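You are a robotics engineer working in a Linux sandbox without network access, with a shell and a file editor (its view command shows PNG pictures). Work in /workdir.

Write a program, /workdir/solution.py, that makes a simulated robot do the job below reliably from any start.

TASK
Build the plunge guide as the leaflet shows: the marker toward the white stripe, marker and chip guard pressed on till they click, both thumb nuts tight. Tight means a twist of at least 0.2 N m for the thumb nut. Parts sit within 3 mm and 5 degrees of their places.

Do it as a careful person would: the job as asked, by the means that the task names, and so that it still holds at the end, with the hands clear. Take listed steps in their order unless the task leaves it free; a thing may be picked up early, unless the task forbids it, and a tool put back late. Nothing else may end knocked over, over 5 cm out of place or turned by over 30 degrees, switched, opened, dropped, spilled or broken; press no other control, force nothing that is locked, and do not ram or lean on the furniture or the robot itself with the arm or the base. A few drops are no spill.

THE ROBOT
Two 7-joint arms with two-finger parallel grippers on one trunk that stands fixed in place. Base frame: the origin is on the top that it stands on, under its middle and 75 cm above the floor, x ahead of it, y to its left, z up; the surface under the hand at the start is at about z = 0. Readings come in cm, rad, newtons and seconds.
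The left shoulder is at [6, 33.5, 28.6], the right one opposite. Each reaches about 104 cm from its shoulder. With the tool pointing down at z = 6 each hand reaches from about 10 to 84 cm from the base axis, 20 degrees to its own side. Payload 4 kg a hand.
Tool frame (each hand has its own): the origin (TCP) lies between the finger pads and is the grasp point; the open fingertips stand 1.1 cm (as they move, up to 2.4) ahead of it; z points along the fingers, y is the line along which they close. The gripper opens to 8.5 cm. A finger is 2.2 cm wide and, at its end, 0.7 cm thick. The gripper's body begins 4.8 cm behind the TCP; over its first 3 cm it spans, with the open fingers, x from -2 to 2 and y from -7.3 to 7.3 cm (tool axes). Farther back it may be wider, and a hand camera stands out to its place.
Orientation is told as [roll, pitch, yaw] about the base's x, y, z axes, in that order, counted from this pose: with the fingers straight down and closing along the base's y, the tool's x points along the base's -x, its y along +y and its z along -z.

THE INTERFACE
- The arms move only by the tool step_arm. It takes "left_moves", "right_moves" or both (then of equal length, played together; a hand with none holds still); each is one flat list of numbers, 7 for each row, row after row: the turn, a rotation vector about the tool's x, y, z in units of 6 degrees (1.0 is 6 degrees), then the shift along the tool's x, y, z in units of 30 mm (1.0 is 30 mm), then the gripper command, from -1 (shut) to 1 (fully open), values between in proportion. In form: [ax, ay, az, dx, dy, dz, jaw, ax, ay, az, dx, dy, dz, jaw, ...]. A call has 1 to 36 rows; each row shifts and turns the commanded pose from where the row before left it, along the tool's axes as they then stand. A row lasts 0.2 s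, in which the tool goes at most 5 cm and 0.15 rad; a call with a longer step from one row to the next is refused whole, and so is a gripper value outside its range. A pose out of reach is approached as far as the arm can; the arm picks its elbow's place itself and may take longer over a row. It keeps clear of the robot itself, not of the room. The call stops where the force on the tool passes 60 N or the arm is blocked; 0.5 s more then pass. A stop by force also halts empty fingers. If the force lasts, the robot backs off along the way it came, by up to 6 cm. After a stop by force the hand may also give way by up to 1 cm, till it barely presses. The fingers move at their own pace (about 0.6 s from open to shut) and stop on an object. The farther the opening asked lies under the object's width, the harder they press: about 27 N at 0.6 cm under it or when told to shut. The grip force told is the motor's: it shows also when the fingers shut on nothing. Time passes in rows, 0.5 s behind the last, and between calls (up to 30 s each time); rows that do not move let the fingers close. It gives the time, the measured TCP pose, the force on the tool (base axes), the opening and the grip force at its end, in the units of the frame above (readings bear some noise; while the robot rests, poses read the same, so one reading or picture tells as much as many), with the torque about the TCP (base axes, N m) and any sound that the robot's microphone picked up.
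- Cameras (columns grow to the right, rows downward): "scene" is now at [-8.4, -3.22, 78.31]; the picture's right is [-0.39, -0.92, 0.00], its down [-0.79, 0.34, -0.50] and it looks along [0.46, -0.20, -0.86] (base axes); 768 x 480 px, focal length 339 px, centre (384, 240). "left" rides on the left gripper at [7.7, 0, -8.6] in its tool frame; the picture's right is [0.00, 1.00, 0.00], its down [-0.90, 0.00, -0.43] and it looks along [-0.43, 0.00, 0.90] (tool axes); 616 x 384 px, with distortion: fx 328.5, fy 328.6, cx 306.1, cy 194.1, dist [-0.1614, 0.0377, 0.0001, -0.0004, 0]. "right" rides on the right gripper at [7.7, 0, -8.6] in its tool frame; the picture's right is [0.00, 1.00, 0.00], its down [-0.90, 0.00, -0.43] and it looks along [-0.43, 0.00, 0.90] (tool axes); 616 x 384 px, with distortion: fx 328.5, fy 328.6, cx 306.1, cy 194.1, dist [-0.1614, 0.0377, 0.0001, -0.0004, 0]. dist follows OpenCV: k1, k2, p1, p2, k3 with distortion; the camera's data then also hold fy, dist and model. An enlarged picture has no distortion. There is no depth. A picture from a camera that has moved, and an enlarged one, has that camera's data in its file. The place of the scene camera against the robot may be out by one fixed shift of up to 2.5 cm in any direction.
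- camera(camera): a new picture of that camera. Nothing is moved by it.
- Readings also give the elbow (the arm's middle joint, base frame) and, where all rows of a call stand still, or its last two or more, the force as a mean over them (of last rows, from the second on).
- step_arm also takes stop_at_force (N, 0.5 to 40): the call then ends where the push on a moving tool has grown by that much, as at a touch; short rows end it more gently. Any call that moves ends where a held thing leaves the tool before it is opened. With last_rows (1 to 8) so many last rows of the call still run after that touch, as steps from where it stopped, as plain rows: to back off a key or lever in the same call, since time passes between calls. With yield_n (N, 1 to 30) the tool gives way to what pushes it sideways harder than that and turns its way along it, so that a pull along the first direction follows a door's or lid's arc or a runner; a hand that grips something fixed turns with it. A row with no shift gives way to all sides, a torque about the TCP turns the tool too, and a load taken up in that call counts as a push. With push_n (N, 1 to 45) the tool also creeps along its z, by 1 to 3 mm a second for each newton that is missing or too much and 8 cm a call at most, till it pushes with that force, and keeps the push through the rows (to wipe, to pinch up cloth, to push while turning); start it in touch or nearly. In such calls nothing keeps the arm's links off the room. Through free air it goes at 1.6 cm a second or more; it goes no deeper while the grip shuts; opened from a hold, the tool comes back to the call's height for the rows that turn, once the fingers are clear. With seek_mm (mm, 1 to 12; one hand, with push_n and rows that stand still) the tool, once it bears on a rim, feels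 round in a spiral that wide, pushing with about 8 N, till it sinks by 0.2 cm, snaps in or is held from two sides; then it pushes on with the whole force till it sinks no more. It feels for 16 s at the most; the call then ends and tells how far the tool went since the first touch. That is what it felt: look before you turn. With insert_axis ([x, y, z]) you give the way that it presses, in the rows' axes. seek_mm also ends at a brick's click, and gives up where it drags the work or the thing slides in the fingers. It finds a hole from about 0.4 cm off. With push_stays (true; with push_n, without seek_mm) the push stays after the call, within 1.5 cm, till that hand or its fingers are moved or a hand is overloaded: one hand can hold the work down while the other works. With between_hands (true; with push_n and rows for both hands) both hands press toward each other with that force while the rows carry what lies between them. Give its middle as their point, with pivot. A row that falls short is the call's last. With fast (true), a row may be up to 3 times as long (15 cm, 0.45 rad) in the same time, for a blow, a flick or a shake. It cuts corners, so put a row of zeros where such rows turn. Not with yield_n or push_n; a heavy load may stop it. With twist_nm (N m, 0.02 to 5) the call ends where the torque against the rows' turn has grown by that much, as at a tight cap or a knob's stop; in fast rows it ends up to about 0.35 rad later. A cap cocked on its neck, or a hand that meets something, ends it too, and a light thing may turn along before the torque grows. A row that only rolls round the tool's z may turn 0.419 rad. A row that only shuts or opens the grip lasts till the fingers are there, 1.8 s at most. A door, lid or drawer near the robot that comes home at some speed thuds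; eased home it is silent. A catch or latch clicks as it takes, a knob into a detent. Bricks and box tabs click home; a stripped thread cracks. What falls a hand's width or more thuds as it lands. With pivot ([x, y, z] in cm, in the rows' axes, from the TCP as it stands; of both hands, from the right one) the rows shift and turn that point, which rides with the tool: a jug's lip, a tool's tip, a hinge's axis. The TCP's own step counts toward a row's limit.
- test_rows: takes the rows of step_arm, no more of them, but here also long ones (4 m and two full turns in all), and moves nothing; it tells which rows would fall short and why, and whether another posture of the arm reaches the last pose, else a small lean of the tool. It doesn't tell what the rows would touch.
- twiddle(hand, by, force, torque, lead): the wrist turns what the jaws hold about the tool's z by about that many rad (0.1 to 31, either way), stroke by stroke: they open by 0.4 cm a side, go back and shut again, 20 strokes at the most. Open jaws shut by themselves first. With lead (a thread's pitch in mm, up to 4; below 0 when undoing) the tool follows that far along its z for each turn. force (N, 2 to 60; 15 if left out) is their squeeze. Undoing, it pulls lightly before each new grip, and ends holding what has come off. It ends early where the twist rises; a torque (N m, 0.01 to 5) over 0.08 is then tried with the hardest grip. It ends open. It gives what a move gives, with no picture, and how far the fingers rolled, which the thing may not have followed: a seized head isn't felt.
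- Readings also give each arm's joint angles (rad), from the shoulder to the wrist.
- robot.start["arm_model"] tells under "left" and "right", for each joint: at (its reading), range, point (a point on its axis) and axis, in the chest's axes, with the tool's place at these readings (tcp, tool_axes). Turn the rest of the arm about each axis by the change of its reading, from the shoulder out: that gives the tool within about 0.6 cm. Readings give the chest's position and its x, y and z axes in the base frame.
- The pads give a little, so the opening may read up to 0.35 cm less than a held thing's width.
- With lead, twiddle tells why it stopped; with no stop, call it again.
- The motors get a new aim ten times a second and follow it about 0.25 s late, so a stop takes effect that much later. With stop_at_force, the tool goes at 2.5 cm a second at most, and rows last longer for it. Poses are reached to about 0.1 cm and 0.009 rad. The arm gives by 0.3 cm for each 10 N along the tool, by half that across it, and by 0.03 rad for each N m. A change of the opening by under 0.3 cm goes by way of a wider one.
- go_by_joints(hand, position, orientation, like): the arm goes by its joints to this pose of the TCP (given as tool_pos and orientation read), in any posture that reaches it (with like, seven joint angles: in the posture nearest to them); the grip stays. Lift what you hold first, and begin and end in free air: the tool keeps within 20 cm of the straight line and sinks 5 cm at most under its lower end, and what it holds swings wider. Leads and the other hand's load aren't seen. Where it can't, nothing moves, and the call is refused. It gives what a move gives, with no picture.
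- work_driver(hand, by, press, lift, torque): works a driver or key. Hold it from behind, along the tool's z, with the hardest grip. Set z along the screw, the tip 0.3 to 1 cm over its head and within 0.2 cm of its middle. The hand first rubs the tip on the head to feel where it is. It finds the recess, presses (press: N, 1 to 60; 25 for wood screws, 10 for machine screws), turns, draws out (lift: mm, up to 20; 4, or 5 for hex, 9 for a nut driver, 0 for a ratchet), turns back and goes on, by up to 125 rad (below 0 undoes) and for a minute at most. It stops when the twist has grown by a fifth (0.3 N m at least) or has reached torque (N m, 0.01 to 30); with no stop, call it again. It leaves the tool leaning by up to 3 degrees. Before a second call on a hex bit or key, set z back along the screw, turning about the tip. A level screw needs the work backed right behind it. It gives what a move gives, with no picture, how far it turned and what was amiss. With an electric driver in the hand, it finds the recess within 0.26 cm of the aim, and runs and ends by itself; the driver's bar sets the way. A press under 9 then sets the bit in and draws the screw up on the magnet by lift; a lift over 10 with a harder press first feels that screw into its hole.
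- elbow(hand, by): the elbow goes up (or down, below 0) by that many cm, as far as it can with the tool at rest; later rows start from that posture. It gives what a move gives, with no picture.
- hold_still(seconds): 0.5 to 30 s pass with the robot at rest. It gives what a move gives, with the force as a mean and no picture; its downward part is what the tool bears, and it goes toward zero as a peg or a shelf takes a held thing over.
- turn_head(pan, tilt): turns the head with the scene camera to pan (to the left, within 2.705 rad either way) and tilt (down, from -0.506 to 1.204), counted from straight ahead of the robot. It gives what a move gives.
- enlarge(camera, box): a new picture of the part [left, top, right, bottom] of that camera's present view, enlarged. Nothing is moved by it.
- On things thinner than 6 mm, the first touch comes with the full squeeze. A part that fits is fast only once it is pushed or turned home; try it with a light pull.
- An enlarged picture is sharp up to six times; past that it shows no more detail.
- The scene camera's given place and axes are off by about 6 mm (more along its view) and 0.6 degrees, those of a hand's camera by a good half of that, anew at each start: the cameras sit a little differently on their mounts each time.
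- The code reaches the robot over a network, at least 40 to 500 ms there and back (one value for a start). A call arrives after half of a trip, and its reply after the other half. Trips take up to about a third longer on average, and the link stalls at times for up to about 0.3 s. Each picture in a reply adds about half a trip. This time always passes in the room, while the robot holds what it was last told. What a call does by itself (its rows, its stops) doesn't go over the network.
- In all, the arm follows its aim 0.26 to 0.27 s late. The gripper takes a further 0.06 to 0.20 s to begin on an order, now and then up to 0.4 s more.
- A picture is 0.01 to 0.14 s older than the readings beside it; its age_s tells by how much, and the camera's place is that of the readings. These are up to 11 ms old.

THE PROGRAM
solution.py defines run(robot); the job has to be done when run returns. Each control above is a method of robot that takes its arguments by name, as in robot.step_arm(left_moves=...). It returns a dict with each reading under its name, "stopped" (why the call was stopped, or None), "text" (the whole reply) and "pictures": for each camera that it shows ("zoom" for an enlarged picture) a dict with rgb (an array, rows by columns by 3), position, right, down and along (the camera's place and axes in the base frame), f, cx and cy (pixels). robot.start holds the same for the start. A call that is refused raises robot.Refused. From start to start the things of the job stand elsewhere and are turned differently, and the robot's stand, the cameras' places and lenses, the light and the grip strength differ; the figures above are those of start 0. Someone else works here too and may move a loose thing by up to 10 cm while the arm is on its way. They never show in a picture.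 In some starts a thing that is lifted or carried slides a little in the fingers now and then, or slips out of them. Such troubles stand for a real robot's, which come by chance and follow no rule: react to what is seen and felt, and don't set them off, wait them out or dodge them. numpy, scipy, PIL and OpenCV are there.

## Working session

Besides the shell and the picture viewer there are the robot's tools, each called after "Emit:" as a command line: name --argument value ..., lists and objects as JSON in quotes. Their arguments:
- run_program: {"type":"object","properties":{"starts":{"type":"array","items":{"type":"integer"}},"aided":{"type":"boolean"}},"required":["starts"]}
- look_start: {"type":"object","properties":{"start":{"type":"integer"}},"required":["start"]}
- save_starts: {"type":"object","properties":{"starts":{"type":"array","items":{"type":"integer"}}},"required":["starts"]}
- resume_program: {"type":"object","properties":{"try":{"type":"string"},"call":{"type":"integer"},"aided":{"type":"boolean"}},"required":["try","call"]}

Start 0 reads:
time_s: 0.0
left_tool_pos: [43.57, 14.67, 27.99]
left_orientation: [0.0, 0.0, 0.0]
left_ft_force: [0.7, -0.6, -0.7]
left_ft_torque: [0.03, 0.02, -0.01]
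left_grip_width: 8.52
left_gripper_force: 0.0
left_joint angles: [-0.014, 0.36, -0.648, 1.588, 0.223, 1.271, 2.471]
left_elbow: [20.6, 33.74, 68.22]
right_tool_pos: [50.17, -20.85, 25.76]
right_orientation: [0.0, 0.0, -0.002]
right_ft_force: [0.0, 0.6, -0.2]
right_ft_torque: [0.0, 0.02, 0.0]
right_grip_width: 8.52
right_gripper_force: 0.0
right_joint angles: [-0.326, 0.583, -0.988, 1.497, 0.494, 1.326, 2.436]
right_elbow: [27.23, -41.1, 64.02]
chest position: [-0.0, 0.02, 28.58]
chest axes: [[1.0, -0.0004, 0.0], [0.0004, 1.0, 0.0], [0.0, 0.0, 1.0]]
head pan, tilt: [-0.401, 1.042]
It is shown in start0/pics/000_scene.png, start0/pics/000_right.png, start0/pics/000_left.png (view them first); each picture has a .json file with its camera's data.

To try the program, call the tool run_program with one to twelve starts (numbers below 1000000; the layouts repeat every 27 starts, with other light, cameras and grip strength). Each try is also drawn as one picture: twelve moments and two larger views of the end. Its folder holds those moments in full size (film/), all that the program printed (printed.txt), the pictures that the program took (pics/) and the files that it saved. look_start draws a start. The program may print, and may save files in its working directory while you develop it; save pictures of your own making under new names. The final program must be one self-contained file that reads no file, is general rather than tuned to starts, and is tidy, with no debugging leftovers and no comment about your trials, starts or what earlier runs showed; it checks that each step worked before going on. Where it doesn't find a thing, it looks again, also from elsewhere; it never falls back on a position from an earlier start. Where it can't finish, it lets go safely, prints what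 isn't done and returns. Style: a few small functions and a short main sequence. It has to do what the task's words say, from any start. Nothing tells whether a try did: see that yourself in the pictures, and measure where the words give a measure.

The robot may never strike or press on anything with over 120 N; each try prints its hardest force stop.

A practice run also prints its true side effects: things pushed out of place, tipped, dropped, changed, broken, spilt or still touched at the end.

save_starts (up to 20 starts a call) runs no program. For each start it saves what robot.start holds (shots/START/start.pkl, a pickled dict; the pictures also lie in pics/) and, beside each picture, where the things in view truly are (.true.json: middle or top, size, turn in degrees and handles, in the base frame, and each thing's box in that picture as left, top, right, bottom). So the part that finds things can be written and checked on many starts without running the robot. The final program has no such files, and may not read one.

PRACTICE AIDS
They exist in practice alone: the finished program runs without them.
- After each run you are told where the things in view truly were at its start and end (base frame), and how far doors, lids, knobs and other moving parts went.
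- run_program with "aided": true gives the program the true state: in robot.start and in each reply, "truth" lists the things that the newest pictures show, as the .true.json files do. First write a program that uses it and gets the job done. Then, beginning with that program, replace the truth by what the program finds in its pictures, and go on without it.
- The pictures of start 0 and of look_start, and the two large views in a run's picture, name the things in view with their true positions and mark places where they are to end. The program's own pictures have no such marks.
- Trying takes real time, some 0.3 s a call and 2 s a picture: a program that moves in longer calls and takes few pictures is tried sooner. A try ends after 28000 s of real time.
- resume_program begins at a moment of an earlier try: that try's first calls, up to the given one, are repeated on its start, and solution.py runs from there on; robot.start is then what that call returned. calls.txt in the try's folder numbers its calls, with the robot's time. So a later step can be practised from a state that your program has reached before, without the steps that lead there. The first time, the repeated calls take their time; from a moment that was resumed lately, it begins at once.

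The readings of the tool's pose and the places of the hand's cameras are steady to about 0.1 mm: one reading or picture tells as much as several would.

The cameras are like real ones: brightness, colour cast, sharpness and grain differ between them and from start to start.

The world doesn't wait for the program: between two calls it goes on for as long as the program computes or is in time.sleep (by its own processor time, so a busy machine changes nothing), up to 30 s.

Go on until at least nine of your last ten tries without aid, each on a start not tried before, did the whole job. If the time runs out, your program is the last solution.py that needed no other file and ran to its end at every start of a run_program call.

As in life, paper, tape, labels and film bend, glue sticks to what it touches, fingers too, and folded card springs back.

```bash
cd /workdir; ls -laR . | head -50; cat start0/pics/*.json; nproc; free -g
```

```text
.:
total 16
drwxr-xr-x  4 agent agent 4096 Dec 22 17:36 .
drwxr-xr-x 22 root  root  4096 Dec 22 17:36 ..
drwxr-xr-x  2 agent agent 4096 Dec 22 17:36 pics
drwxr-xr-x  3 agent agent 4096 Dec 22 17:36 start0

./pics:
total 8
drwxr-xr-x 2 agent agent 4096 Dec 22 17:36 .
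drwxr-xr-x 4 agent agent 4096 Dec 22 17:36 ..

./start0:
total 12
drwxr-xr-x 3 agent agent 4096 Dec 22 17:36 .
drwxr-xr-x 4 agent agent 4096 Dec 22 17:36 ..
drwxr-xr-x 2 agent agent 4096 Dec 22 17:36 pics

./start0/pics:
total 1088
drwxr-xr-x 2 agent agent   4096 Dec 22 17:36 .
drwxr-xr-x 3 agent agent   4096 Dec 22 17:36 ..
-rw-r--r-- 1 agent agent    270 Jan  1  1970 000_left.json
-rw-r--r-- 1 agent agent 289511 Jan  1  1970 000_left.png
-rw-r--r-- 1 agent agent    272 Jan  1  1970 000_right.json
-rw-r--r-- 1 agent agent 285904 Jan  1  1970 000_right.png
-rw-r--r-- 1 agent agent    194 Jan  1  1970 000_scene.json
-rw-r--r-- 1 agent agent 514497 Jan  1  1970 000_scene.png
{"position": [35.9, 14.64, 36.61], "right": [0.0014, 1.0, -0.0012], "down": [0.903, -0.0007, 0.4296], "along": [0.4296, -0.0018, -0.903], "f": 328.5, "cx": 306.1, "cy": 194.1, "fy": 328.6, "dist": [-0.1614, 0.0377, 0.0001, -0.0004, 0], "model": "radial", "age_s": 0.042}{"position": [42.54, -20.86, 34.29], "right": [0.0018, 1.0, -0.0013], "down": [0.903, -0.0011, 0.4297], "along": [0.4297, -0.0019, -0.903], "f": 328.5, "cx": 306.1, "cy": 194.1, "fy": 328.6, "dist": [-0.1614, 0.0377, 0.0001, -0.0004, 0], "model": "radial", "age_s": 0.035}{"position": [-8.4, -3.22, 78.31], "right": [-0.3906, -0.9205, 0.0], "down": [-0.7946, 0.3372, -0.5048], "along": [0.4647, -0.1972, -0.8632], "f": 339.1, "cx": 384.0, "cy": 240.0, "age_s": 0.03}2
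               total        used        free      shared  buff/cache   available
Mem:               3           0           3           0           0           3
Swap:              0           0           0
```

View /workdir/start0/pics/000_scene.png

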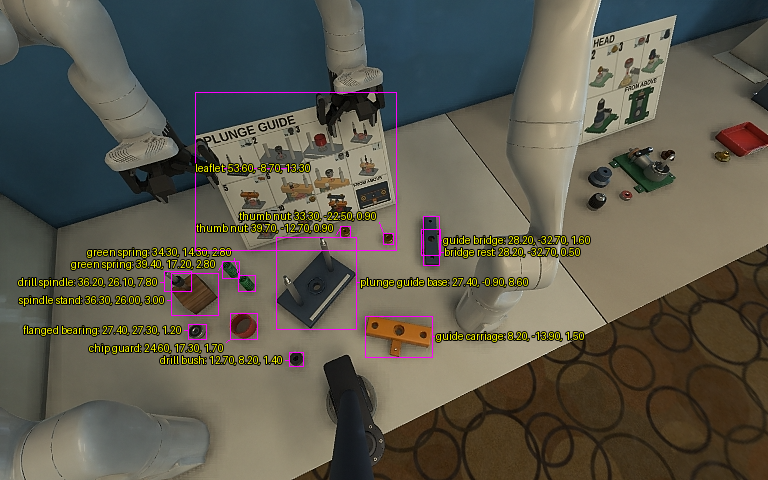

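View /workdir/start0/pics/000_right.png

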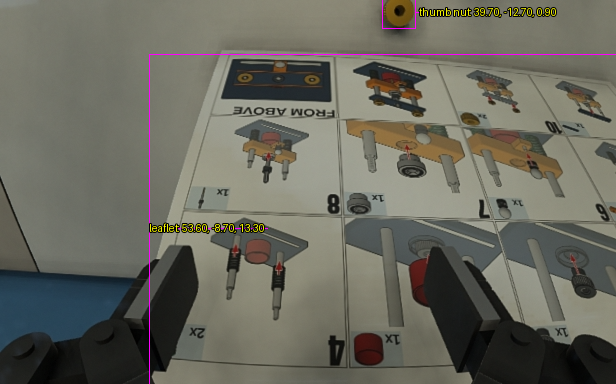

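View /workdir/start0/pics/000_left.png

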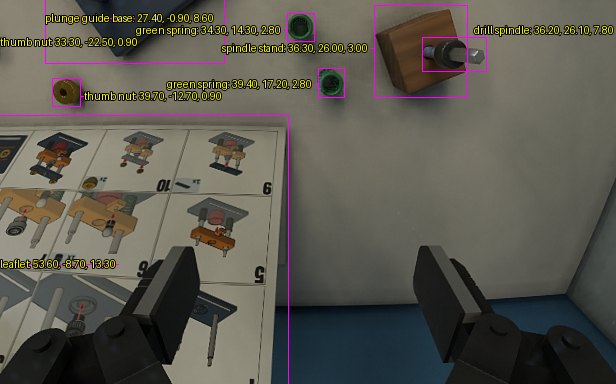

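```bash
cd /workdir; cat > solution.py <<'E'
def run(robot):
    print({k:v for k,v in robot.start.items() if k not in('pictures',)})
    for box in ([195,90,400,250],[200,110,300,190],[280,95,390,175],[215,165,315,250],[295,155,405,235],[265,230,375,335],[160,250,270,345],[350,295,450,370],[370,205,460,275],[260,335,330,385]):
        r=robot.enlarge(camera='scene',box=box)
        print(r['text'])
E
python3 -c "import cv2,scipy,numpy,sys;print(cv2.__version__,scipy.__version__,numpy.__version__,sys.version)"; pip list 2>/dev/null
```

```text
4.12.0 1.16.1 2.3.5 3.13.15 (main, Aug  5 2026, 12:25:43) [GCC 15.3.0]
```

Emit:
run_program --starts '[0]' --aided true

```text
start 0: the program ran to its end; ended at 2 s after 10 calls; force stops 0; side effects: none; picture: runs/001_start0/film.png
truly, at the start (base frame, cm): plunge guide base middle [27.4, -0.9, 8.6], turned -59.0 degrees; drill bush middle [12.7, 8.2, 1.4], turned -89.0 degrees; green spring middle [34.3, 14.3, 2.8], turned -78.0 degrees; green spring middle [39.4, 17.2, 2.8], turned -45.0 degrees; guide carriage middle [8.2, -13.9, 1.5], turned -124.0 degrees; flanged bearing middle [27.4, 27.3, 1.2], turned -72.0 degrees; drill spindle middle [36.2, 26.1, 7.8], turned -66.0 degrees; guide bridge middle [28.2, -32.7, 1.6], turned -25.0 degrees; chip guard middle [24.6, 17.3, 1.7], turned -121.0 degrees; thumb nut middle [39.7, -12.7, 0.9], turned -93.0 degrees; thumb nut middle [33.3, -22.5, 0.9], turned -89.0 degrees; leaflet middle [53.6, -8.7, 13.3], turned -92.0 degrees; spindle stand middle [36.3, 26.0, 3.0], turned -66.0 degrees; bridge rest middle [28.2, -32.7, 0.5], turned -27.0 degrees
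truly, at the end (base frame, cm): plunge guide base middle [27.4, -0.9, 8.6], turned -59.0 degrees; drill bush middle [12.7, 8.2, 1.4], turned -89.0 degrees; green spring middle [34.3, 14.3, 2.8], turned -78.0 degrees; green spring middle [39.4, 17.2, 2.8], turned -45.0 degrees; guide carriage middle [8.2, -13.9, 1.5], turned -124.0 degrees; flanged bearing middle [27.4, 27.3, 1.2], turned -72.0 degrees; drill spindle middle [36.2, 26.1, 7.8], turned -66.0 degrees; guide bridge middle [28.2, -32.7, 1.6], turned -25.0 degrees; chip guard middle [24.6, 17.3, 1.7], turned -121.0 degrees; thumb nut middle [39.7, -12.7, 0.9], turned -93.0 degrees; thumb nut middle [33.3, -22.5, 0.9], turned -89.0 degrees; leaflet middle [53.6, -8.7, 13.3], turned -92.0 degrees; spindle stand middle [36.3, 26.0, 3.0], turned -66.0 degrees; bridge rest middle [28.2, -32.7, 0.5], turned -27.0 degrees
nut', 'centre': [33.3, -22.5, 0.9], 'size': [2.7, 2.7, 1.8], 'yaw': -89.0, 'tilt': 0, 'foot_top_z': [0.0, 1.8]}, {'name': 'leaflet', 'centre': [53.6, -8.7, 13.3], 'size': [42.0, 19.3, 26.5], 'yaw': -92.0, 'tilt': 0, 'foot_top_z': [0.0, 26.5]}, {'name': 'spindle stand', 'centre': [36.3, 26.0, 3.0], 'size': [6.0, 6.0, 6.0], 'yaw': -66.0, 'tilt': 0, 'foot_top_z': [0.0, 6.0]}, {'name': 'bridge rest', 'centre': [28.2, -32.7, 0.5], 'size': [7.0, 5.0, 1.0], 'yaw': -27.0, 'tilt': 0, 'foot_top_z': [0.0, 1.0]}], 'arm_model': {'left': {'at': [-0.01431, 0.35884, -0.64822, 1.58808, 0.22393, 1.27025, 2.47208], 'range': [[-3.05433, 3.05433], [-2.19911, 2.19911], [-3.05433, 3.05433], [0.03491, 2.53073], [-3.05433, 3.05433], [-2.04204, 2.04204], [-3.05433, 3.05433]], 'point': [[6.0, 33.0, -12.83], [5.99, 33.54, 0.0], [13.37, 34.28, 19.7], [20.41, 33.87, 39.53], [35.66, 21.0, 33.5], [43.58, 14.7, 30.36], [43.57, 14.69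, 13.62]], 'axis': [[0.0, 0.0, -1.0], [-0.0143, 0.9999, 0.0], [0.3512, 0.005, 0.9363], [0.5539, 0.8051, -0.2121], [0.7487, -0.5931, -0.2961], [0.6209, 0.7839, 0.0], [0.0, 0.0, -1.0]], 'slides': [False, False, False, False, False, False, False], 'tcp': [43.57, 14.69, -0.59], 'tool_axes': [[-1.0, 0.0003, 0.0], [0.0003, 1.0, 0.0], [0.0, 0.0, -1.0]]}, 'right': {'at': [-0.32707, 0.58329, -0.98786, 1.49732, 0.49375, 1.32732, 2.437], 'range': [[-3.05433, 3.05433], [-2.19911, 2.19911], [-3.05433, 3.05433], [0.03491, 2.53073], [-3.05433, 3.05433], [-2.04204, 2.04204], [-3.05433, 3.05433]], 'point': [[6.0, -33.0, -12.83], [5.83, -33.51, 0.0], [16.59, -37.84, 17.56], [27.26, -41.08, 35.42], [42.37, -27.52, 30.68], [50.19, -20.85, 28.13], [50.18, -20.84, 11.38]], 'axis': [[0.0, 0.0, 1.0], [0.3214, 0.947, 0.0], [-0.5215, 0.177, -0.8347], [-0.483, 0.7452, 0.4598], [-0.7398, -0.6282, 0.2411], [-0.6473, 0.7622, -0.0001], [-0.0001, 0.0001, 1.0]], 'slides': [False, False, False, False, False, False, False], 'tcp': [50.19, -20.84, -2.82], 'tool_axes': [[-1.0, 0.0005, -0.0001], [0.0005, 1.0, -0.0001], [0.0001, -0.0001, -1.0]]}}}
3.00 times; it has an f, cx and cy of its own
6.00 times; it has an f, cx and cy of its own
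6.00 times; it has an f, cx and cy of its own
5.65 times; it has an f, cx and cy of its own
6.00 times; it has an f, cx and cy of its own
4.57 times; it has an f, cx and cy of its own
5.05 times; it has an f, cx and cy of its own
6.40 times; it has an f, cx and cy of its own
6.86 times; it has an f, cx and cy of its own
9.60 times; it has an f, cx and cy of its own
```

Emit:
save_starts --starts '[0,1,2,3,4,5,6,7,8,9,10,11,12,13]'

```text
shots/0: start.pkl, pics/000_scene.true.json, pics/000_right.true.json, pics/000_left.true.json
shots/1: start.pkl, pics/000_scene.true.json, pics/000_right.true.json, pics/000_left.true.json
shots/2: start.pkl, pics/000_scene.true.json, pics/000_right.true.json, pics/000_left.true.json
shots/3: start.pkl, pics/000_scene.true.json, pics/000_right.true.json, pics/000_left.true.json
shots/4: start.pkl, pics/000_scene.true.json, pics/000_right.true.json, pics/000_left.true.json
shots/5: start.pkl, pics/000_scene.true.json, pics/000_right.true.json, pics/000_left.true.json
shots/6: start.pkl, pics/000_scene.true.json, pics/000_right.true.json, pics/000_left.true.json
shots/7: start.pkl, pics/000_scene.true.json, pics/000_right.true.json, pics/000_left.true.json
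shots/8: start.pkl, pics/000_scene.true.json, pics/000_right.true.json, pics/000_left.true.json
shots/9: start.pkl, pics/000_scene.true.json, pics/000_right.true.json, pics/000_left.true.json
shots/10: start.pkl, pics/000_scene.true.json, pics/000_right.true.json, pics/000_left.true.json
shots/11: start.pkl, pics/000_scene.true.json, pics/000_right.true.json, pics/000_left.true.json
shots/12: start.pkl, pics/000_scene.true.json, pics/000_right.true.json, pics/000_left.true.json
shots/13: start.pkl, pics/000_scene.true.json, pics/000_right.true.json, pics/000_left.true.json
```

```bash
cd /workdir; ls -R runs | head -80; cat shots/0/pics/000_scene.true.json; head -c 1500 runs/001_start0/printed.txt
```

```text
runs:
001_start0

runs/001_start0:
calls.txt
film
film.png
pics
printed.txt
solution.py

runs/001_start0/film:
00_0s.png
01_0s.png
02_0s.png
03_0s.png
04_0s.png
05_0s.png
06_2s.png
07_2s.png
08_2s.png
09_2s.png
10_2s.png
11_2s.png

runs/001_start0/pics:
000_left.json
000_left.png
000_right.json
000_right.png
000_scene.json
000_scene.png
001_zoom.json
001_zoom.png
002_zoom.json
002_zoom.png
003_zoom.json
003_zoom.png
004_zoom.json
004_zoom.png
005_zoom.json
005_zoom.png
006_zoom.json
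006_zoom.png
007_zoom.json
007_zoom.png
008_zoom.json
008_zoom.png
009_zoom.json
009_zoom.png
010_zoom.json
010_zoom.png
{"time_s": 0.0, "things": [{"name": "plunge guide base", "centre": [27.4, -0.9, 8.6], "size": [17.0, 11.0, 17.2], "yaw": -59.0, "tilt": 0, "foot_top_z": [0.0, 17.2], "box": [276, 237, 356, 329]}, {"name": "drill bush", "centre": [12.7, 8.2, 1.4], "size": [2.7, 2.7, 2.8], "yaw": -89.0, "tilt": 0, "foot_top_z": [0.0, 2.8], "box": [289, 352, 303, 366]}, {"name": "green spring", "centre": [34.3, 14.3, 2.8], "size": [2.3, 2.3, 5.5], "yaw": -78.0, "tilt": 0, "foot_top_z": [0.0, 5.5], "box": [238, 275, 255, 291]}, {"name": "green spring", "centre": [39.4, 17.2, 2.8], "size": [2.3, 2.3, 5.5], "yaw": -45.0, "tilt": 0, "foot_top_z": [0.0, 5.5], "box": [222, 261, 239, 278]}, {"name": "guide carriage", "centre": [8.2, -13.9, 1.5], "size": [14.6, 7.2, 3.0], "yaw": -124.0, "tilt": 0, "foot_top_z": [0.0, 3.0], "box": [365, 316, 432, 357]}, {"name": "flanged bearing", "centre": [27.4, 27.3, 1.2], "size": [3.2, 3.2, 2.4], "yaw": -72.0, "tilt": 0, "foot_top_z": [0.0, 2.4], "box": [188, 324, 206, 339]}, {"name": "drill spindle", "centre": [36.2, 26.1, 7.8], "size": [2.2, 2.2, 14.4], "yaw": -66.0, "tilt": 1, "foot_top_z": [0.6, 15.0], "box": [164, 271, 191, 291]}, {"name": "guide bridge", "centre": [28.2, -32.7, 1.6], "size": [14.6, 3.4, 1.2], "yaw": -25.0, "tilt": 0, "foot_top_z": [1.0, 2.2], "box": [423, 216, 439, 265]}, {"name": "chip guard", "centre": [24.6, 17.3, 1.7], "size": [4.9, 4.9, 3.4], "yaw": -121.0, "tilt": 0, "foot_top_z": [0.0, 3.4], "box": [230, 313, 257, 339]}, {"name": "thumb nut", "centre": [39.7, -12.7, 0.9], "size": [2.7, 2.7, 1.8], "yaw": -93.0, "tilt": 0, "foot_top_z": [0.0, 1.8], "box": [340, 226, 350, 237]}, {"name": "thumb nut", "centre": [33.3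, -22.5, 0.9], "size": [2.7, 2.7, 1.8], "yaw": -89.0, "tilt": 0, "foot_top_z": [0.0, 1.8], "box": [383, 233, 393, 244]}, {"name": "leaflet", "centre": [53.6, -8.7, 13.3], "size": [42.0, 19.3, 26.5], "yaw": -92.0, "tilt": 0, "foot_top_z": [0.0, 26.5], "box": [195, 92, 396, 250]}, {"name": "spindle stand", "centre": [36.3, 26.0, 3.0], "size": [6.0, 6.0, 6.0], "yaw": -66.0, "tilt": 0, "foot_top_z": [0.0, 6.0], "box": [171, 273, 218, 315]}, {"name": "bridge rest", "centre": [28.2, -32.7, 0.5], "size": [7.0, 5.0, 1.0], "yaw": -27.0, "tilt": 0, "foot_top_z": [0.0, 1.0], "box": [421, 229, 440, 255]}]}{'stopped': None, 'text': 'time_s: 0.0\nleft_tool_pos: [43.57, 14.67, 27.99]\nleft_orientation: [0.0, 0.0, 0.0]\nleft_ft_force: [0.7, -0.6, -0.7]\nleft_ft_torque: [0.03, 0.02, -0.01]\nleft_grip_width: 8.52\nleft_gripper_force: 0.0\nleft_joint angles: [-0.014, 0.36, -0.648, 1.588, 0.223, 1.271, 2.471]\nleft_elbow: [20.6, 33.74, 68.22]\nright_tool_pos: [50.17, -20.85, 25.76]\nright_orientation: [0.0, 0.0, -0.002]\nright_ft_force: [0.0, 0.6, -0.2]\nright_ft_torque: [0.0, 0.02, 0.0]\nright_grip_width: 8.52\nright_gripper_force: 0.0\nright_joint angles: [-0.326, 0.583, -0.988, 1.497, 0.494, 1.326, 2.436]\nright_elbow: [27.23, -41.1, 64.02]\nchest position: [-0.0, 0.02, 28.58]\nchest axes: [[1.0, -0.0004, 0.0], [0.0004, 1.0, 0.0], [0.0, 0.0, 1.0]]\nhead pan, tilt: [-0.401, 1.042]', 'time_s': 0.0, 'left_tool_pos': [43.57, 14.67, 27.99], 'left_orientation': [0.0, 0.0, 0.0], 'left_ft_force': [0.7, -0.6, -0.7], 'left_ft_torque': [0.03, 0.02, -0.01], 'left_grip_width': 8.52, 'left_gripper_force': 0.0, 'left_joint angles': [-0.014, 0.36, -0.648, 1.588, 0.223, 1.271, 2.471], 'left_elbow': [20.6, 33.74, 68.22], 'right_tool_pos': [50.17, -20.85, 25.76], 'right_orientation': [0.0, 0.0, -0.002], 'right_ft_force':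 [0.0, 0.6, -0.2], 'right_ft_torque': [0.0, 0.02, 0.0], 'right_grip_width': 8.52, 'right_gripper_force': 0.0, 'right_joint angles': [-0.326, 0.583, -0.988, 1.497, 0.494, 1.326, 2.436], 'right_elbow': [27.23, -41.1, 64.02], 'chest position': [-0.0, 0.02, 28.58], 'chest axes': [[1.0, -0
```

View /workdir/runs/001_start0/pics/001_zoom.png

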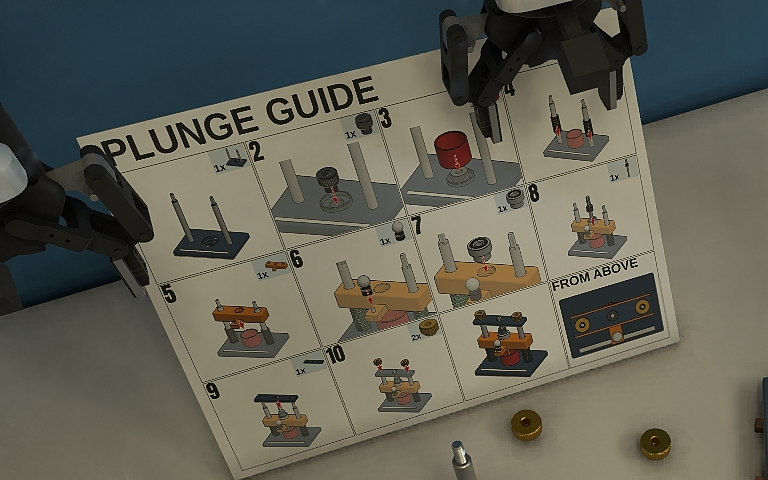

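```bash
cd /workdir; cat > mont.py <<'E'
import sys,cv2,numpy as np
def mont(files,out,cols=2,w=None):
    ims=[cv2.imread(f) if isinstance(f,str) else f for f in files]
    if w: ims=[cv2.resize(i,(w,int(i.shape[0]*w/i.shape[1])),interpolation=cv2.INTER_AREA if w<i.shape[1] else cv2.INTER_CUBIC) for i in ims]
    H=max(i.shape[0] for i in ims);W=max(i.shape[1] for i in ims)
    rows=(len(ims)+cols-1)//cols
    o=np.zeros((H*rows,W*cols,3),np.uint8)
    for k,i in enumerate(ims):
        o[k//cols*H:k//cols*H+i.shape[0],k%cols*W:k%cols*W+i.shape[1]]=i
    cv2.imwrite(out,o)
if __name__=='__main__':
    mont(sys.argv[4:],sys.argv[1],int(sys.argv[2]),int(sys.argv[3]) or None)
E
p=runs/001_start0/pics; python3 mont.py /tmp/a.png 2 0 $p/00[2-5]_zoom.png; python3 mont.py /tmp/b.png 3 0 $p/00[6-9]_zoom.png $p/010_zoom.png
```

```text
(no output)
```

View /tmp/a.png

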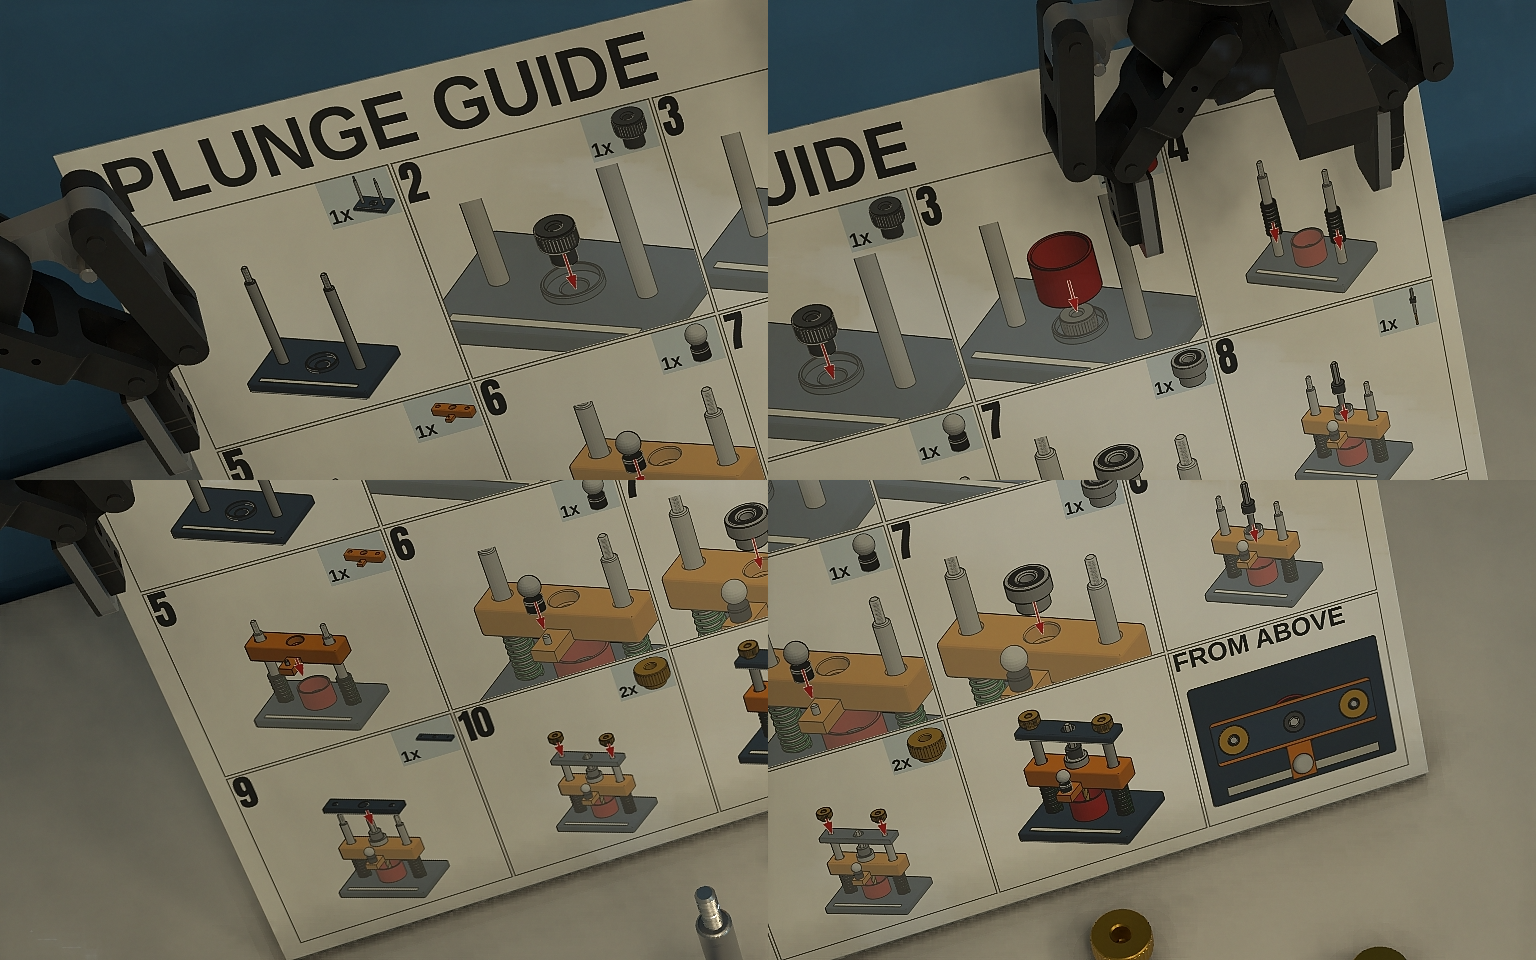

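View /tmp/b.png

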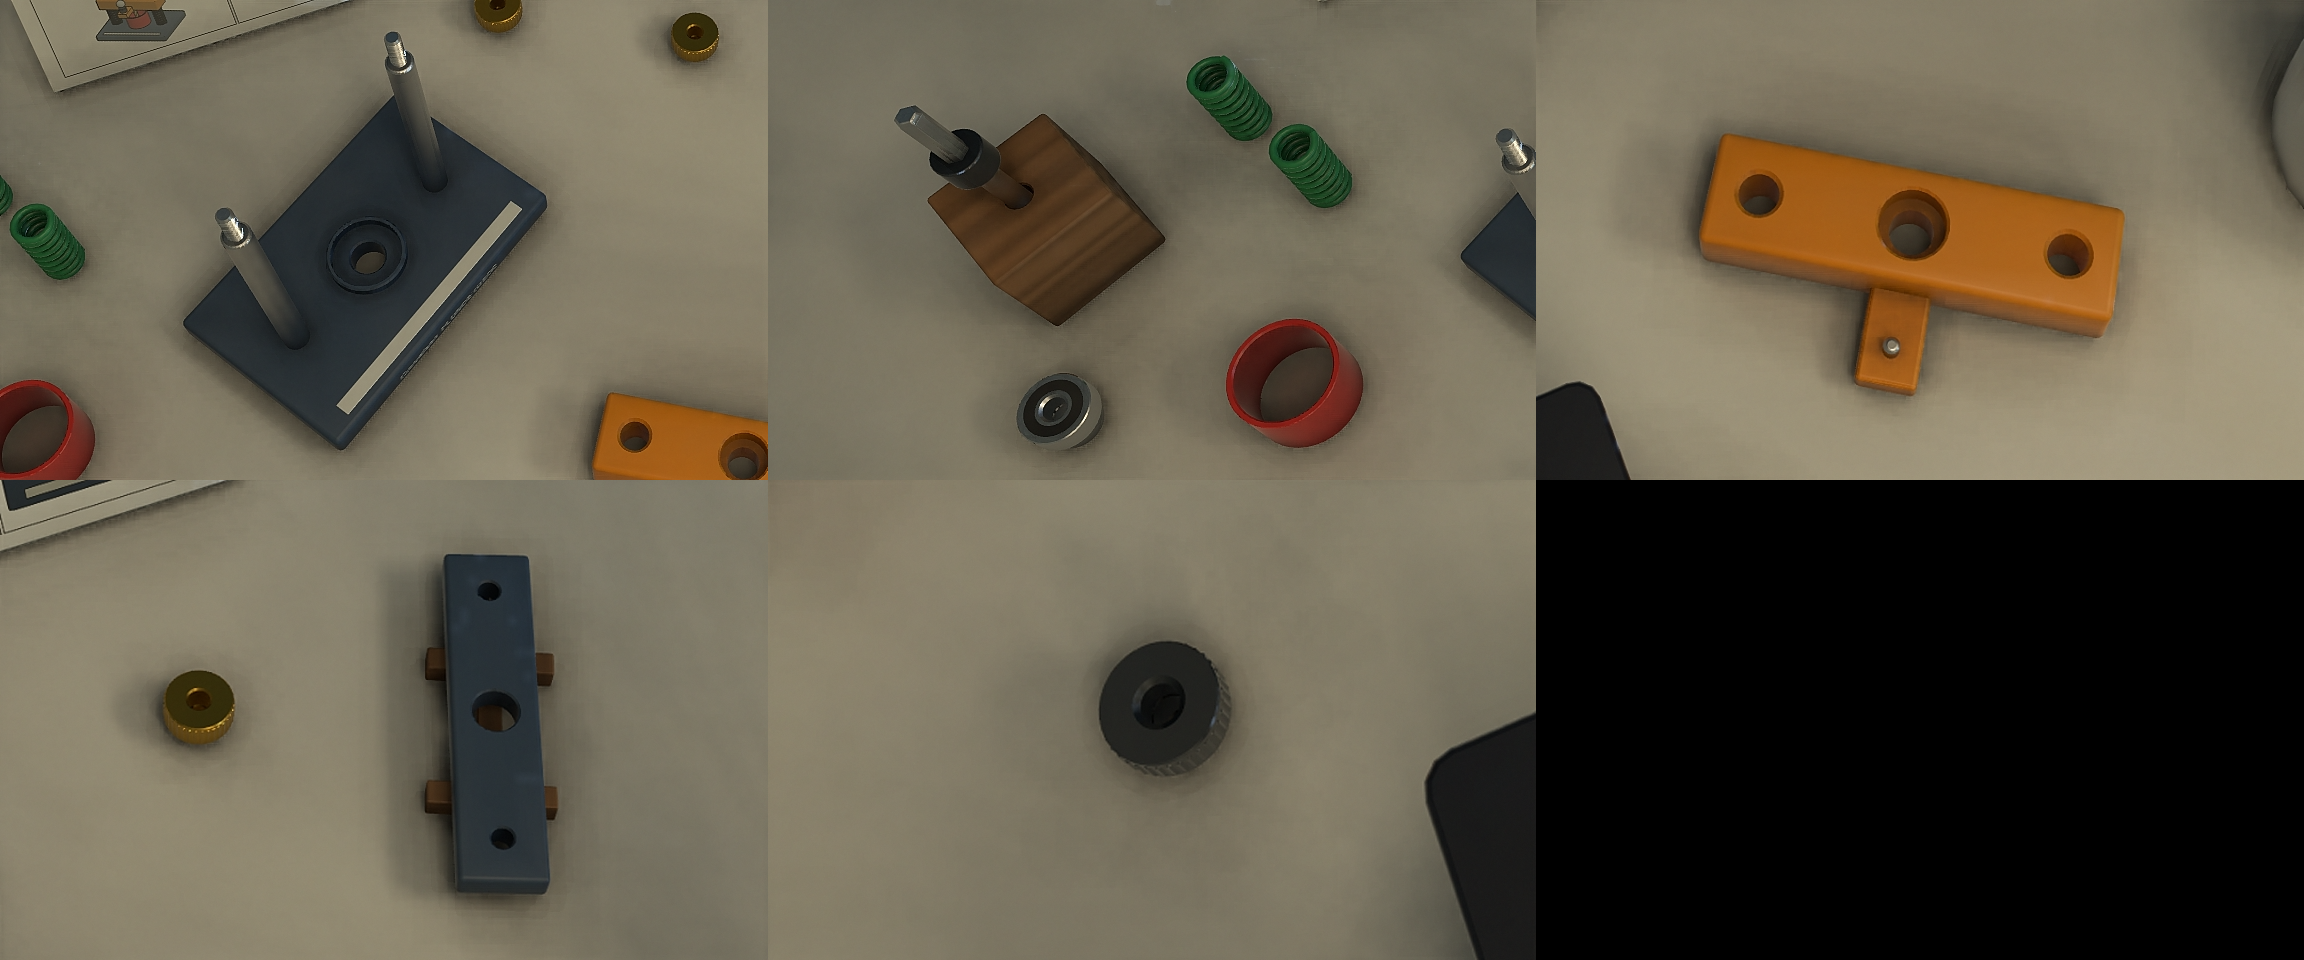

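Emit:
save_starts --starts '[14,15,16]'

```text
shots/14: start.pkl, pics/000_scene.true.json, pics/000_right.true.json, pics/000_left.true.json
shots/15: start.pkl, pics/000_scene.true.json, pics/000_right.true.json, pics/000_left.true.json
shots/16: start.pkl, pics/000_scene.true.json, pics/000_right.true.json, pics/000_left.true.json
```

```bash
cd /workdir; python3 mont.py /tmp/a.png 2 0 shots/{1,2,3,4,5,6}/pics/000_scene.png; python3 mont.py /tmp/b.png 2 0 shots/{7,8,9,10,11,12}/pics/000_scene.png
python3 - <<'E'
import json,pickle
for s in range(17):
    d={}
    for c in('scene','left','right'):
        for t in json.load(open(f'shots/{s}/pics/000_{c}.true.json'))['things']:
            d[(t['name'],tuple(t['centre']))]=t
    st=pickle.load(open(f'shots/{s}/start.pkl','rb'))
    print(s,st['left_tool_pos'],st['right_tool_pos'],st['head pan, tilt'],st['pictures']['scene']['position'],st['chest position'])
    print('   ','; '.join(f"{t['name'].split()[-1]} {t['centre'][0]:.0f},{t['centre'][1]:.0f} {t['yaw']:.0f}" for t in d.values()))
    if s in(1,2): print([(t['name'],t['size'],t['foot_top_z']) for t in d.values()])
E
```

```text
0 [43.57, 14.67, 27.99] [50.17, -20.85, 25.76] [-0.401, 1.042] [-8.4  -3.22 78.31] [-0.0, 0.02, 28.58]
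    base 27,-1 -59; bush 13,8 -89; spring 34,14 -78; spring 39,17 -45; carriage 8,-14 -124; bearing 27,27 -72; spindle 36,26 -66; bridge 28,-33 -25; guard 25,17 -121; nut 40,-13 -93; nut 33,-22 -89; leaflet 54,-9 -92; stand 36,26 -66; rest 28,-33 -27
1 [40.82, 21.13, 33.59] [43.6, -14.62, 28.14] [-0.077, 1.155] [-8.85 -0.56 77.43] [-0.0, -0.01, 28.59]
    base 22,0 -97; bush 12,7 -95; spring 29,15 -65; spring 17,14 -56; carriage 17,-19 -73; bearing 11,23 -69; spindle 27,32 -83; bridge 30,-37 -16; guard 9,14 -108; marker 13,-31 -84; nut 29,-13 -87; nut 27,-22 -69; leaflet 50,-2 -111; stand 27,32 -83; rest 30,-37 -18
[('plunge guide base', [17.0, 11.0, 17.2], [0.0, 17.2]), ('drill bush', [2.7, 2.7, 2.8], [0.0, 2.8]), ('green spring', [2.3, 2.3, 5.5], [0.0, 5.5]), ('green spring', [2.3, 2.3, 5.5], [0.0, 5.5]), ('guide carriage', [14.6, 7.2, 3.0], [0.0, 3.0]), ('flanged bearing', [3.2, 3.2, 2.4], [0.0, 2.4]), ('drill spindle', [2.2, 2.2, 14.4], [0.6, 15.0]), ('guide bridge', [14.6, 3.4, 1.2], [1.0, 2.2]), ('chip guard', [4.9, 4.9, 3.4], [0.0, 3.4]), ('tracking marker', [1.9, 1.9, 3.4], [0.0, 3.4]), ('thumb nut', [2.7, 2.7, 1.8], [0.0, 1.8]), ('thumb nut', [2.7, 2.7, 1.8], [0.0, 1.8]), ('leaflet', [42.0, 19.3, 26.5], [0.0, 26.5]), ('spindle stand', [6.0, 6.0, 6.0], [0.0, 6.0]), ('bridge rest', [7.0, 5.0, 1.0], [0.0, 1.0])]
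2 [49.6, 22.22, 25.18] [43.31, -15.39, 28.1] [-0.339, 1.201] [-9.68 -2.22 77.12] [0.0, -0.01, 28.58]
    base 24,-2 -97; bush 21,14 -82; spring 27,15 -83; spring 30,19 -10; carriage 19,-21 -80; bearing 12,26 -118; spindle 30,27 -110; bridge 20,-34 12; guard 10,12 -90; marker 28,-28 -94; nut 30,-16 -101; nut 32,-22 -105; leaflet 52,1 -72; stand 30,27 -110; rest 20,-34 10
[('plunge guide base', [17.0, 11.0, 17.2], [0.0, 17.2]), ('drill bush', [2.7, 2.7, 2.8], [0.0, 2.8]), ('green spring', [2.3, 2.3, 5.5], [0.0, 5.5]), ('green spring', [2.3, 2.3, 5.5], [0.0, 5.5]), ('guide carriage', [14.6, 7.2, 3.0], [0.0, 3.0]), ('flanged bearing', [3.2, 3.2, 2.4], [0.0, 2.4]), ('drill spindle', [2.2, 2.2, 14.4], [0.6, 15.0]), ('guide bridge', [14.6, 3.4, 1.2], [1.0, 2.2]), ('chip guard', [4.9, 4.9, 3.4], [0.0, 3.4]), ('tracking marker', [1.9, 1.9, 3.4], [0.0, 3.4]), ('thumb nut', [2.7, 2.7, 1.8], [0.0, 1.8]), ('thumb nut', [2.7, 2.7, 1.8], [0.0, 1.8]), ('leaflet', [42.0, 19.3, 26.5], [0.0, 26.5]), ('spindle stand', [6.0, 6.0, 6.0], [0.0, 6.0]), ('bridge rest', [7.0, 5.0, 1.0], [0.0, 1.0])]
3 [50.0, 39.9, 25.48] [37.38, -4.23, 34.44] [0.232, 1.155] [-9.02  1.64 77.44] [-0.0, 0.01, 28.58]
    base 23,8 -93; bush 12,11 -65; spring 22,22 -72; spring 33,18 -25; carriage 23,-10 -93; spindle 37,34 -52; bridge 28,-24 12; guard 8,19 -96; marker 13,-28 -127; nut 34,-2 -106; nut 30,-8 -82; stand 37,34 -52; leaflet 52,4 -102; rest 28,-24 10
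4 [41.07, 50.53, 31.01] [37.62, 1.25, 30.95] [0.243, 1.115] [-8.67  1.81 77.72] [0.0, 0.01, 28.59]
    base 21,20 -92; bush 15,34 -101; spring 30,20 -69; spring 21,34 -19; carriage 17,1 -111; spindle 38,35 -51; bridge 20,-12 -12; guard 24,44 -103; marker 11,-23 -85; nut 30,7 -98; nut 32,-5 -86; leaflet 48,5 -94; stand 38,35 -51; rest 20,-12 -14
5 [46.6, 50.13, 27.37] [37.32, 4.93, 29.21] [0.257, 1.093] [-8.48  1.98 77.89] [0.0, 0.01, 28.59]
    base 26,18 -80; bush 14,27 -80; spring 31,31 -75; spring 21,33 8; carriage 16,-1 -86; spindle 36,44 -85; bridge 26,-16 -4; guard 26,41 -54; marker 31,-11 -119; nut 31,4 -121; nut 30,-5 -101; leaflet 50,15 -103; stand 36,44 -85; rest 26,-16 -6
6 [44.06, 45.66, 29.68] [37.55, 2.2, 33.14] [0.199, 1.136] [-8.79  1.45 77.57] [0.02, 0.01, 28.58]
    base 26,20 -91; bush 16,28 -114; spring 33,34 -71; spring 22,35 2; carriage 12,10 -89; spindle 36,48 -107; bridge 30,-13 0; guard 25,45 -64; marker 13,-20 -104; nut 26,8 -85; nut 28,3 -55; stand 36,48 -107; leaflet 52,19 -100; rest 30,-13 -2
7 [54.32, 1.02, 28.59] [43.34, -46.47, 27.87] [-0.199, 1.157] [-8.99 -1.42 77.42] [0.01, 0.01, 28.58]
    base 23,-11 -108; bush 8,-6 -73; spring 34,-6 -88; spring 26,12 1; carriage 19,-33 -96; bearing 8,16 -62; spindle 34,19 -125; bridge 38,-43 16; guard 18,6 -65; marker 24,-53 -68; nut 32,-27 -93; nut 31,-34 -64; leaflet 52,-15 -96; rest 38,-43 14; stand 34,19 -125
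8 [46.07, 28.86, 27.77] [45.42, -7.33, 35.93] [0.173, 1.133] [-8.73  1.27 77.59] [0.01, 0.0, 28.58]
    base 26,2 -88; bush 22,15 -61; spring 17,20 -56; spring 30,24 12; carriage 22,-16 -88; bearing 17,37 -101; spindle 32,33 -57; bridge 34,-32 1; guard 8,15 -58; marker 31,-25 -61; nut 30,-12 -72; nut 36,-14 -119; stand 32,33 -57; leaflet 49,2 -91; rest 34,-32 -1
9 [42.13, 62.33, 26.84] [37.62, 0.85, 29.87] [0.363, 1.162] [-9.37  2.53 77.38] [-0.0, -0.02, 28.57]
    base 20,20 -70; bush 20,33 -107; spring 32,24 -60; spring 29,36 -50; carriage 12,-3 -78; spindle 31,50 -71; bridge 13,-16 4; guard 22,40 -67; marker 26,-15 -89; nut 22,2 -59; nut 32,-2 -52; stand 31,50 -71; leaflet 52,32 -96; rest 13,-16 2
10 [48.36, 57.64, 26.24] [37.46, 3.66, 34.84] [-0.068, 1.201] [-9.31 -0.46 77.12] [0.0, 0.02, 28.59]
    base 24,8 -91; bush 14,13 -112; spring 31,24 -58; spring 14,21 17; carriage 12,-7 -88; bearing 17,38 -67; spindle 29,41 -83; bridge 36,-22 -11; guard 24,24 -84; marker 27,-28 -59; nut 29,-6 -111; nut 40,-10 -63; leaflet 52,17 -93; stand 29,41 -83; rest 36,-22 -13
11 [45.32, -7.76, 31.83] [42.47, -62.09, 25.77] [-0.538, 1.162] [-9.92 -3.64 77.37] [-0.0, -0.01, 28.58]
    base 7,-18 -94; bush -4,-15 -118; spring 10,-1 -115; spring 20,2 -60; carriage -5,-36 -85; bearing -5,9 -65; spindle 13,18 -105; bridge 5,-51 0; guard 11,8 -55; marker 1,-59 -101; nut 17,-20 -106; nut 22,-27 -79; leaflet 38,-30 -87
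12 [40.69, 21.41, 33.04] [45.08, -9.06, 26.27] [0.049, 1.159] [-8.87  0.35 77.4 ] [0.0, -0.02, 28.59]
    base 25,3 -100; bush 15,14 -100; spring 31,18 -88; spring 27,16 5; carriage 10,-14 -66; bearing 23,33 -129; spindle 36,33 -75; bridge 25,-29 -26; guard 23,25 -99; marker 20,-40 -82; nut 32,-10 -59; nut 32,-19 -81; leaflet 53,-4 -73; stand 36,33 -75; rest 25,-29 -28
13 [45.75, 50.42, 30.58] [37.14, 6.03, 27.31] [0.225, 1.164] [-9.1   1.58 77.37] [0.0, 0.01, 28.59]
    base 24,11 -87; bush 14,16 -75; spring 26,23 -76; spring 14,29 -54; carriage 13,-8 -95; bearing 20,43 -117; spindle 28,37 -89; bridge 17,-20 11; guard 30,29 -86; marker 25,-28 -121; nut 24,-2 -72; nut 28,-17 -121; leaflet 49,11 -74; stand 28,36 -89; rest 17,-20 9
14 [50.78, 44.11, 31.05] [45.06, -9.24, 28.87] [0.08, 1.187] [-9.17  0.54 77.21] [-0.01, 0.01, 28.57]
    base 21,5 -78; bush 4,13 -74; spring 31,18 -64; spring 26,21 7; carriage 9,-14 -89; bearing 5,24 -67; spindle 28,37 -87; bridge 20,-30 -19; guard 14,26 -73; marker 23,-40 -67; nut 32,-12 -82; nut 25,-16 -73; leaflet 48,-9 -101; stand 28,37 -87; rest 20,-30 -21
15 [42.59, 46.52, 31.39] [37.54, -2.25, 31.56] [0.099, 1.131] [-8.63  0.74 77.6 ] [0.01, -0.01, 28.57]
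    base 25,11 -89; bush 8,14 -65; spring 27,24 -112; spring 20,23 -9; carriage 13,-4 -96; bearing 17,37 -78; spindle 39,39 -54; bridge 24,-23 -31; guard 24,34 -92; marker 28,-33 -106; nut 22,-1 -93; nut 26,-11 -66; leaflet 50,9 -73; stand 39,39 -54; rest 24,-23 -33
16 [36.55, 50.94, 34.43] [37.61, 0.83, 27.29] [0.117, 1.173] [-9.07  0.81 77.3 ] [0.01, 0.01, 28.57]
    base 22,9 -66; bush 17,25 -74; spring 22,22 -93; spring 30,29 -3; carriage 21,-11 -85; spindle 27,39 -76; bridge 25,-24 -1; guard 8,22 -101; marker 13,-20 -52; nut 33,-5 -87; nut 38,-11 -64; leaflet 48,21 -72; stand 27,39 -76; rest 25,-24 -3
```

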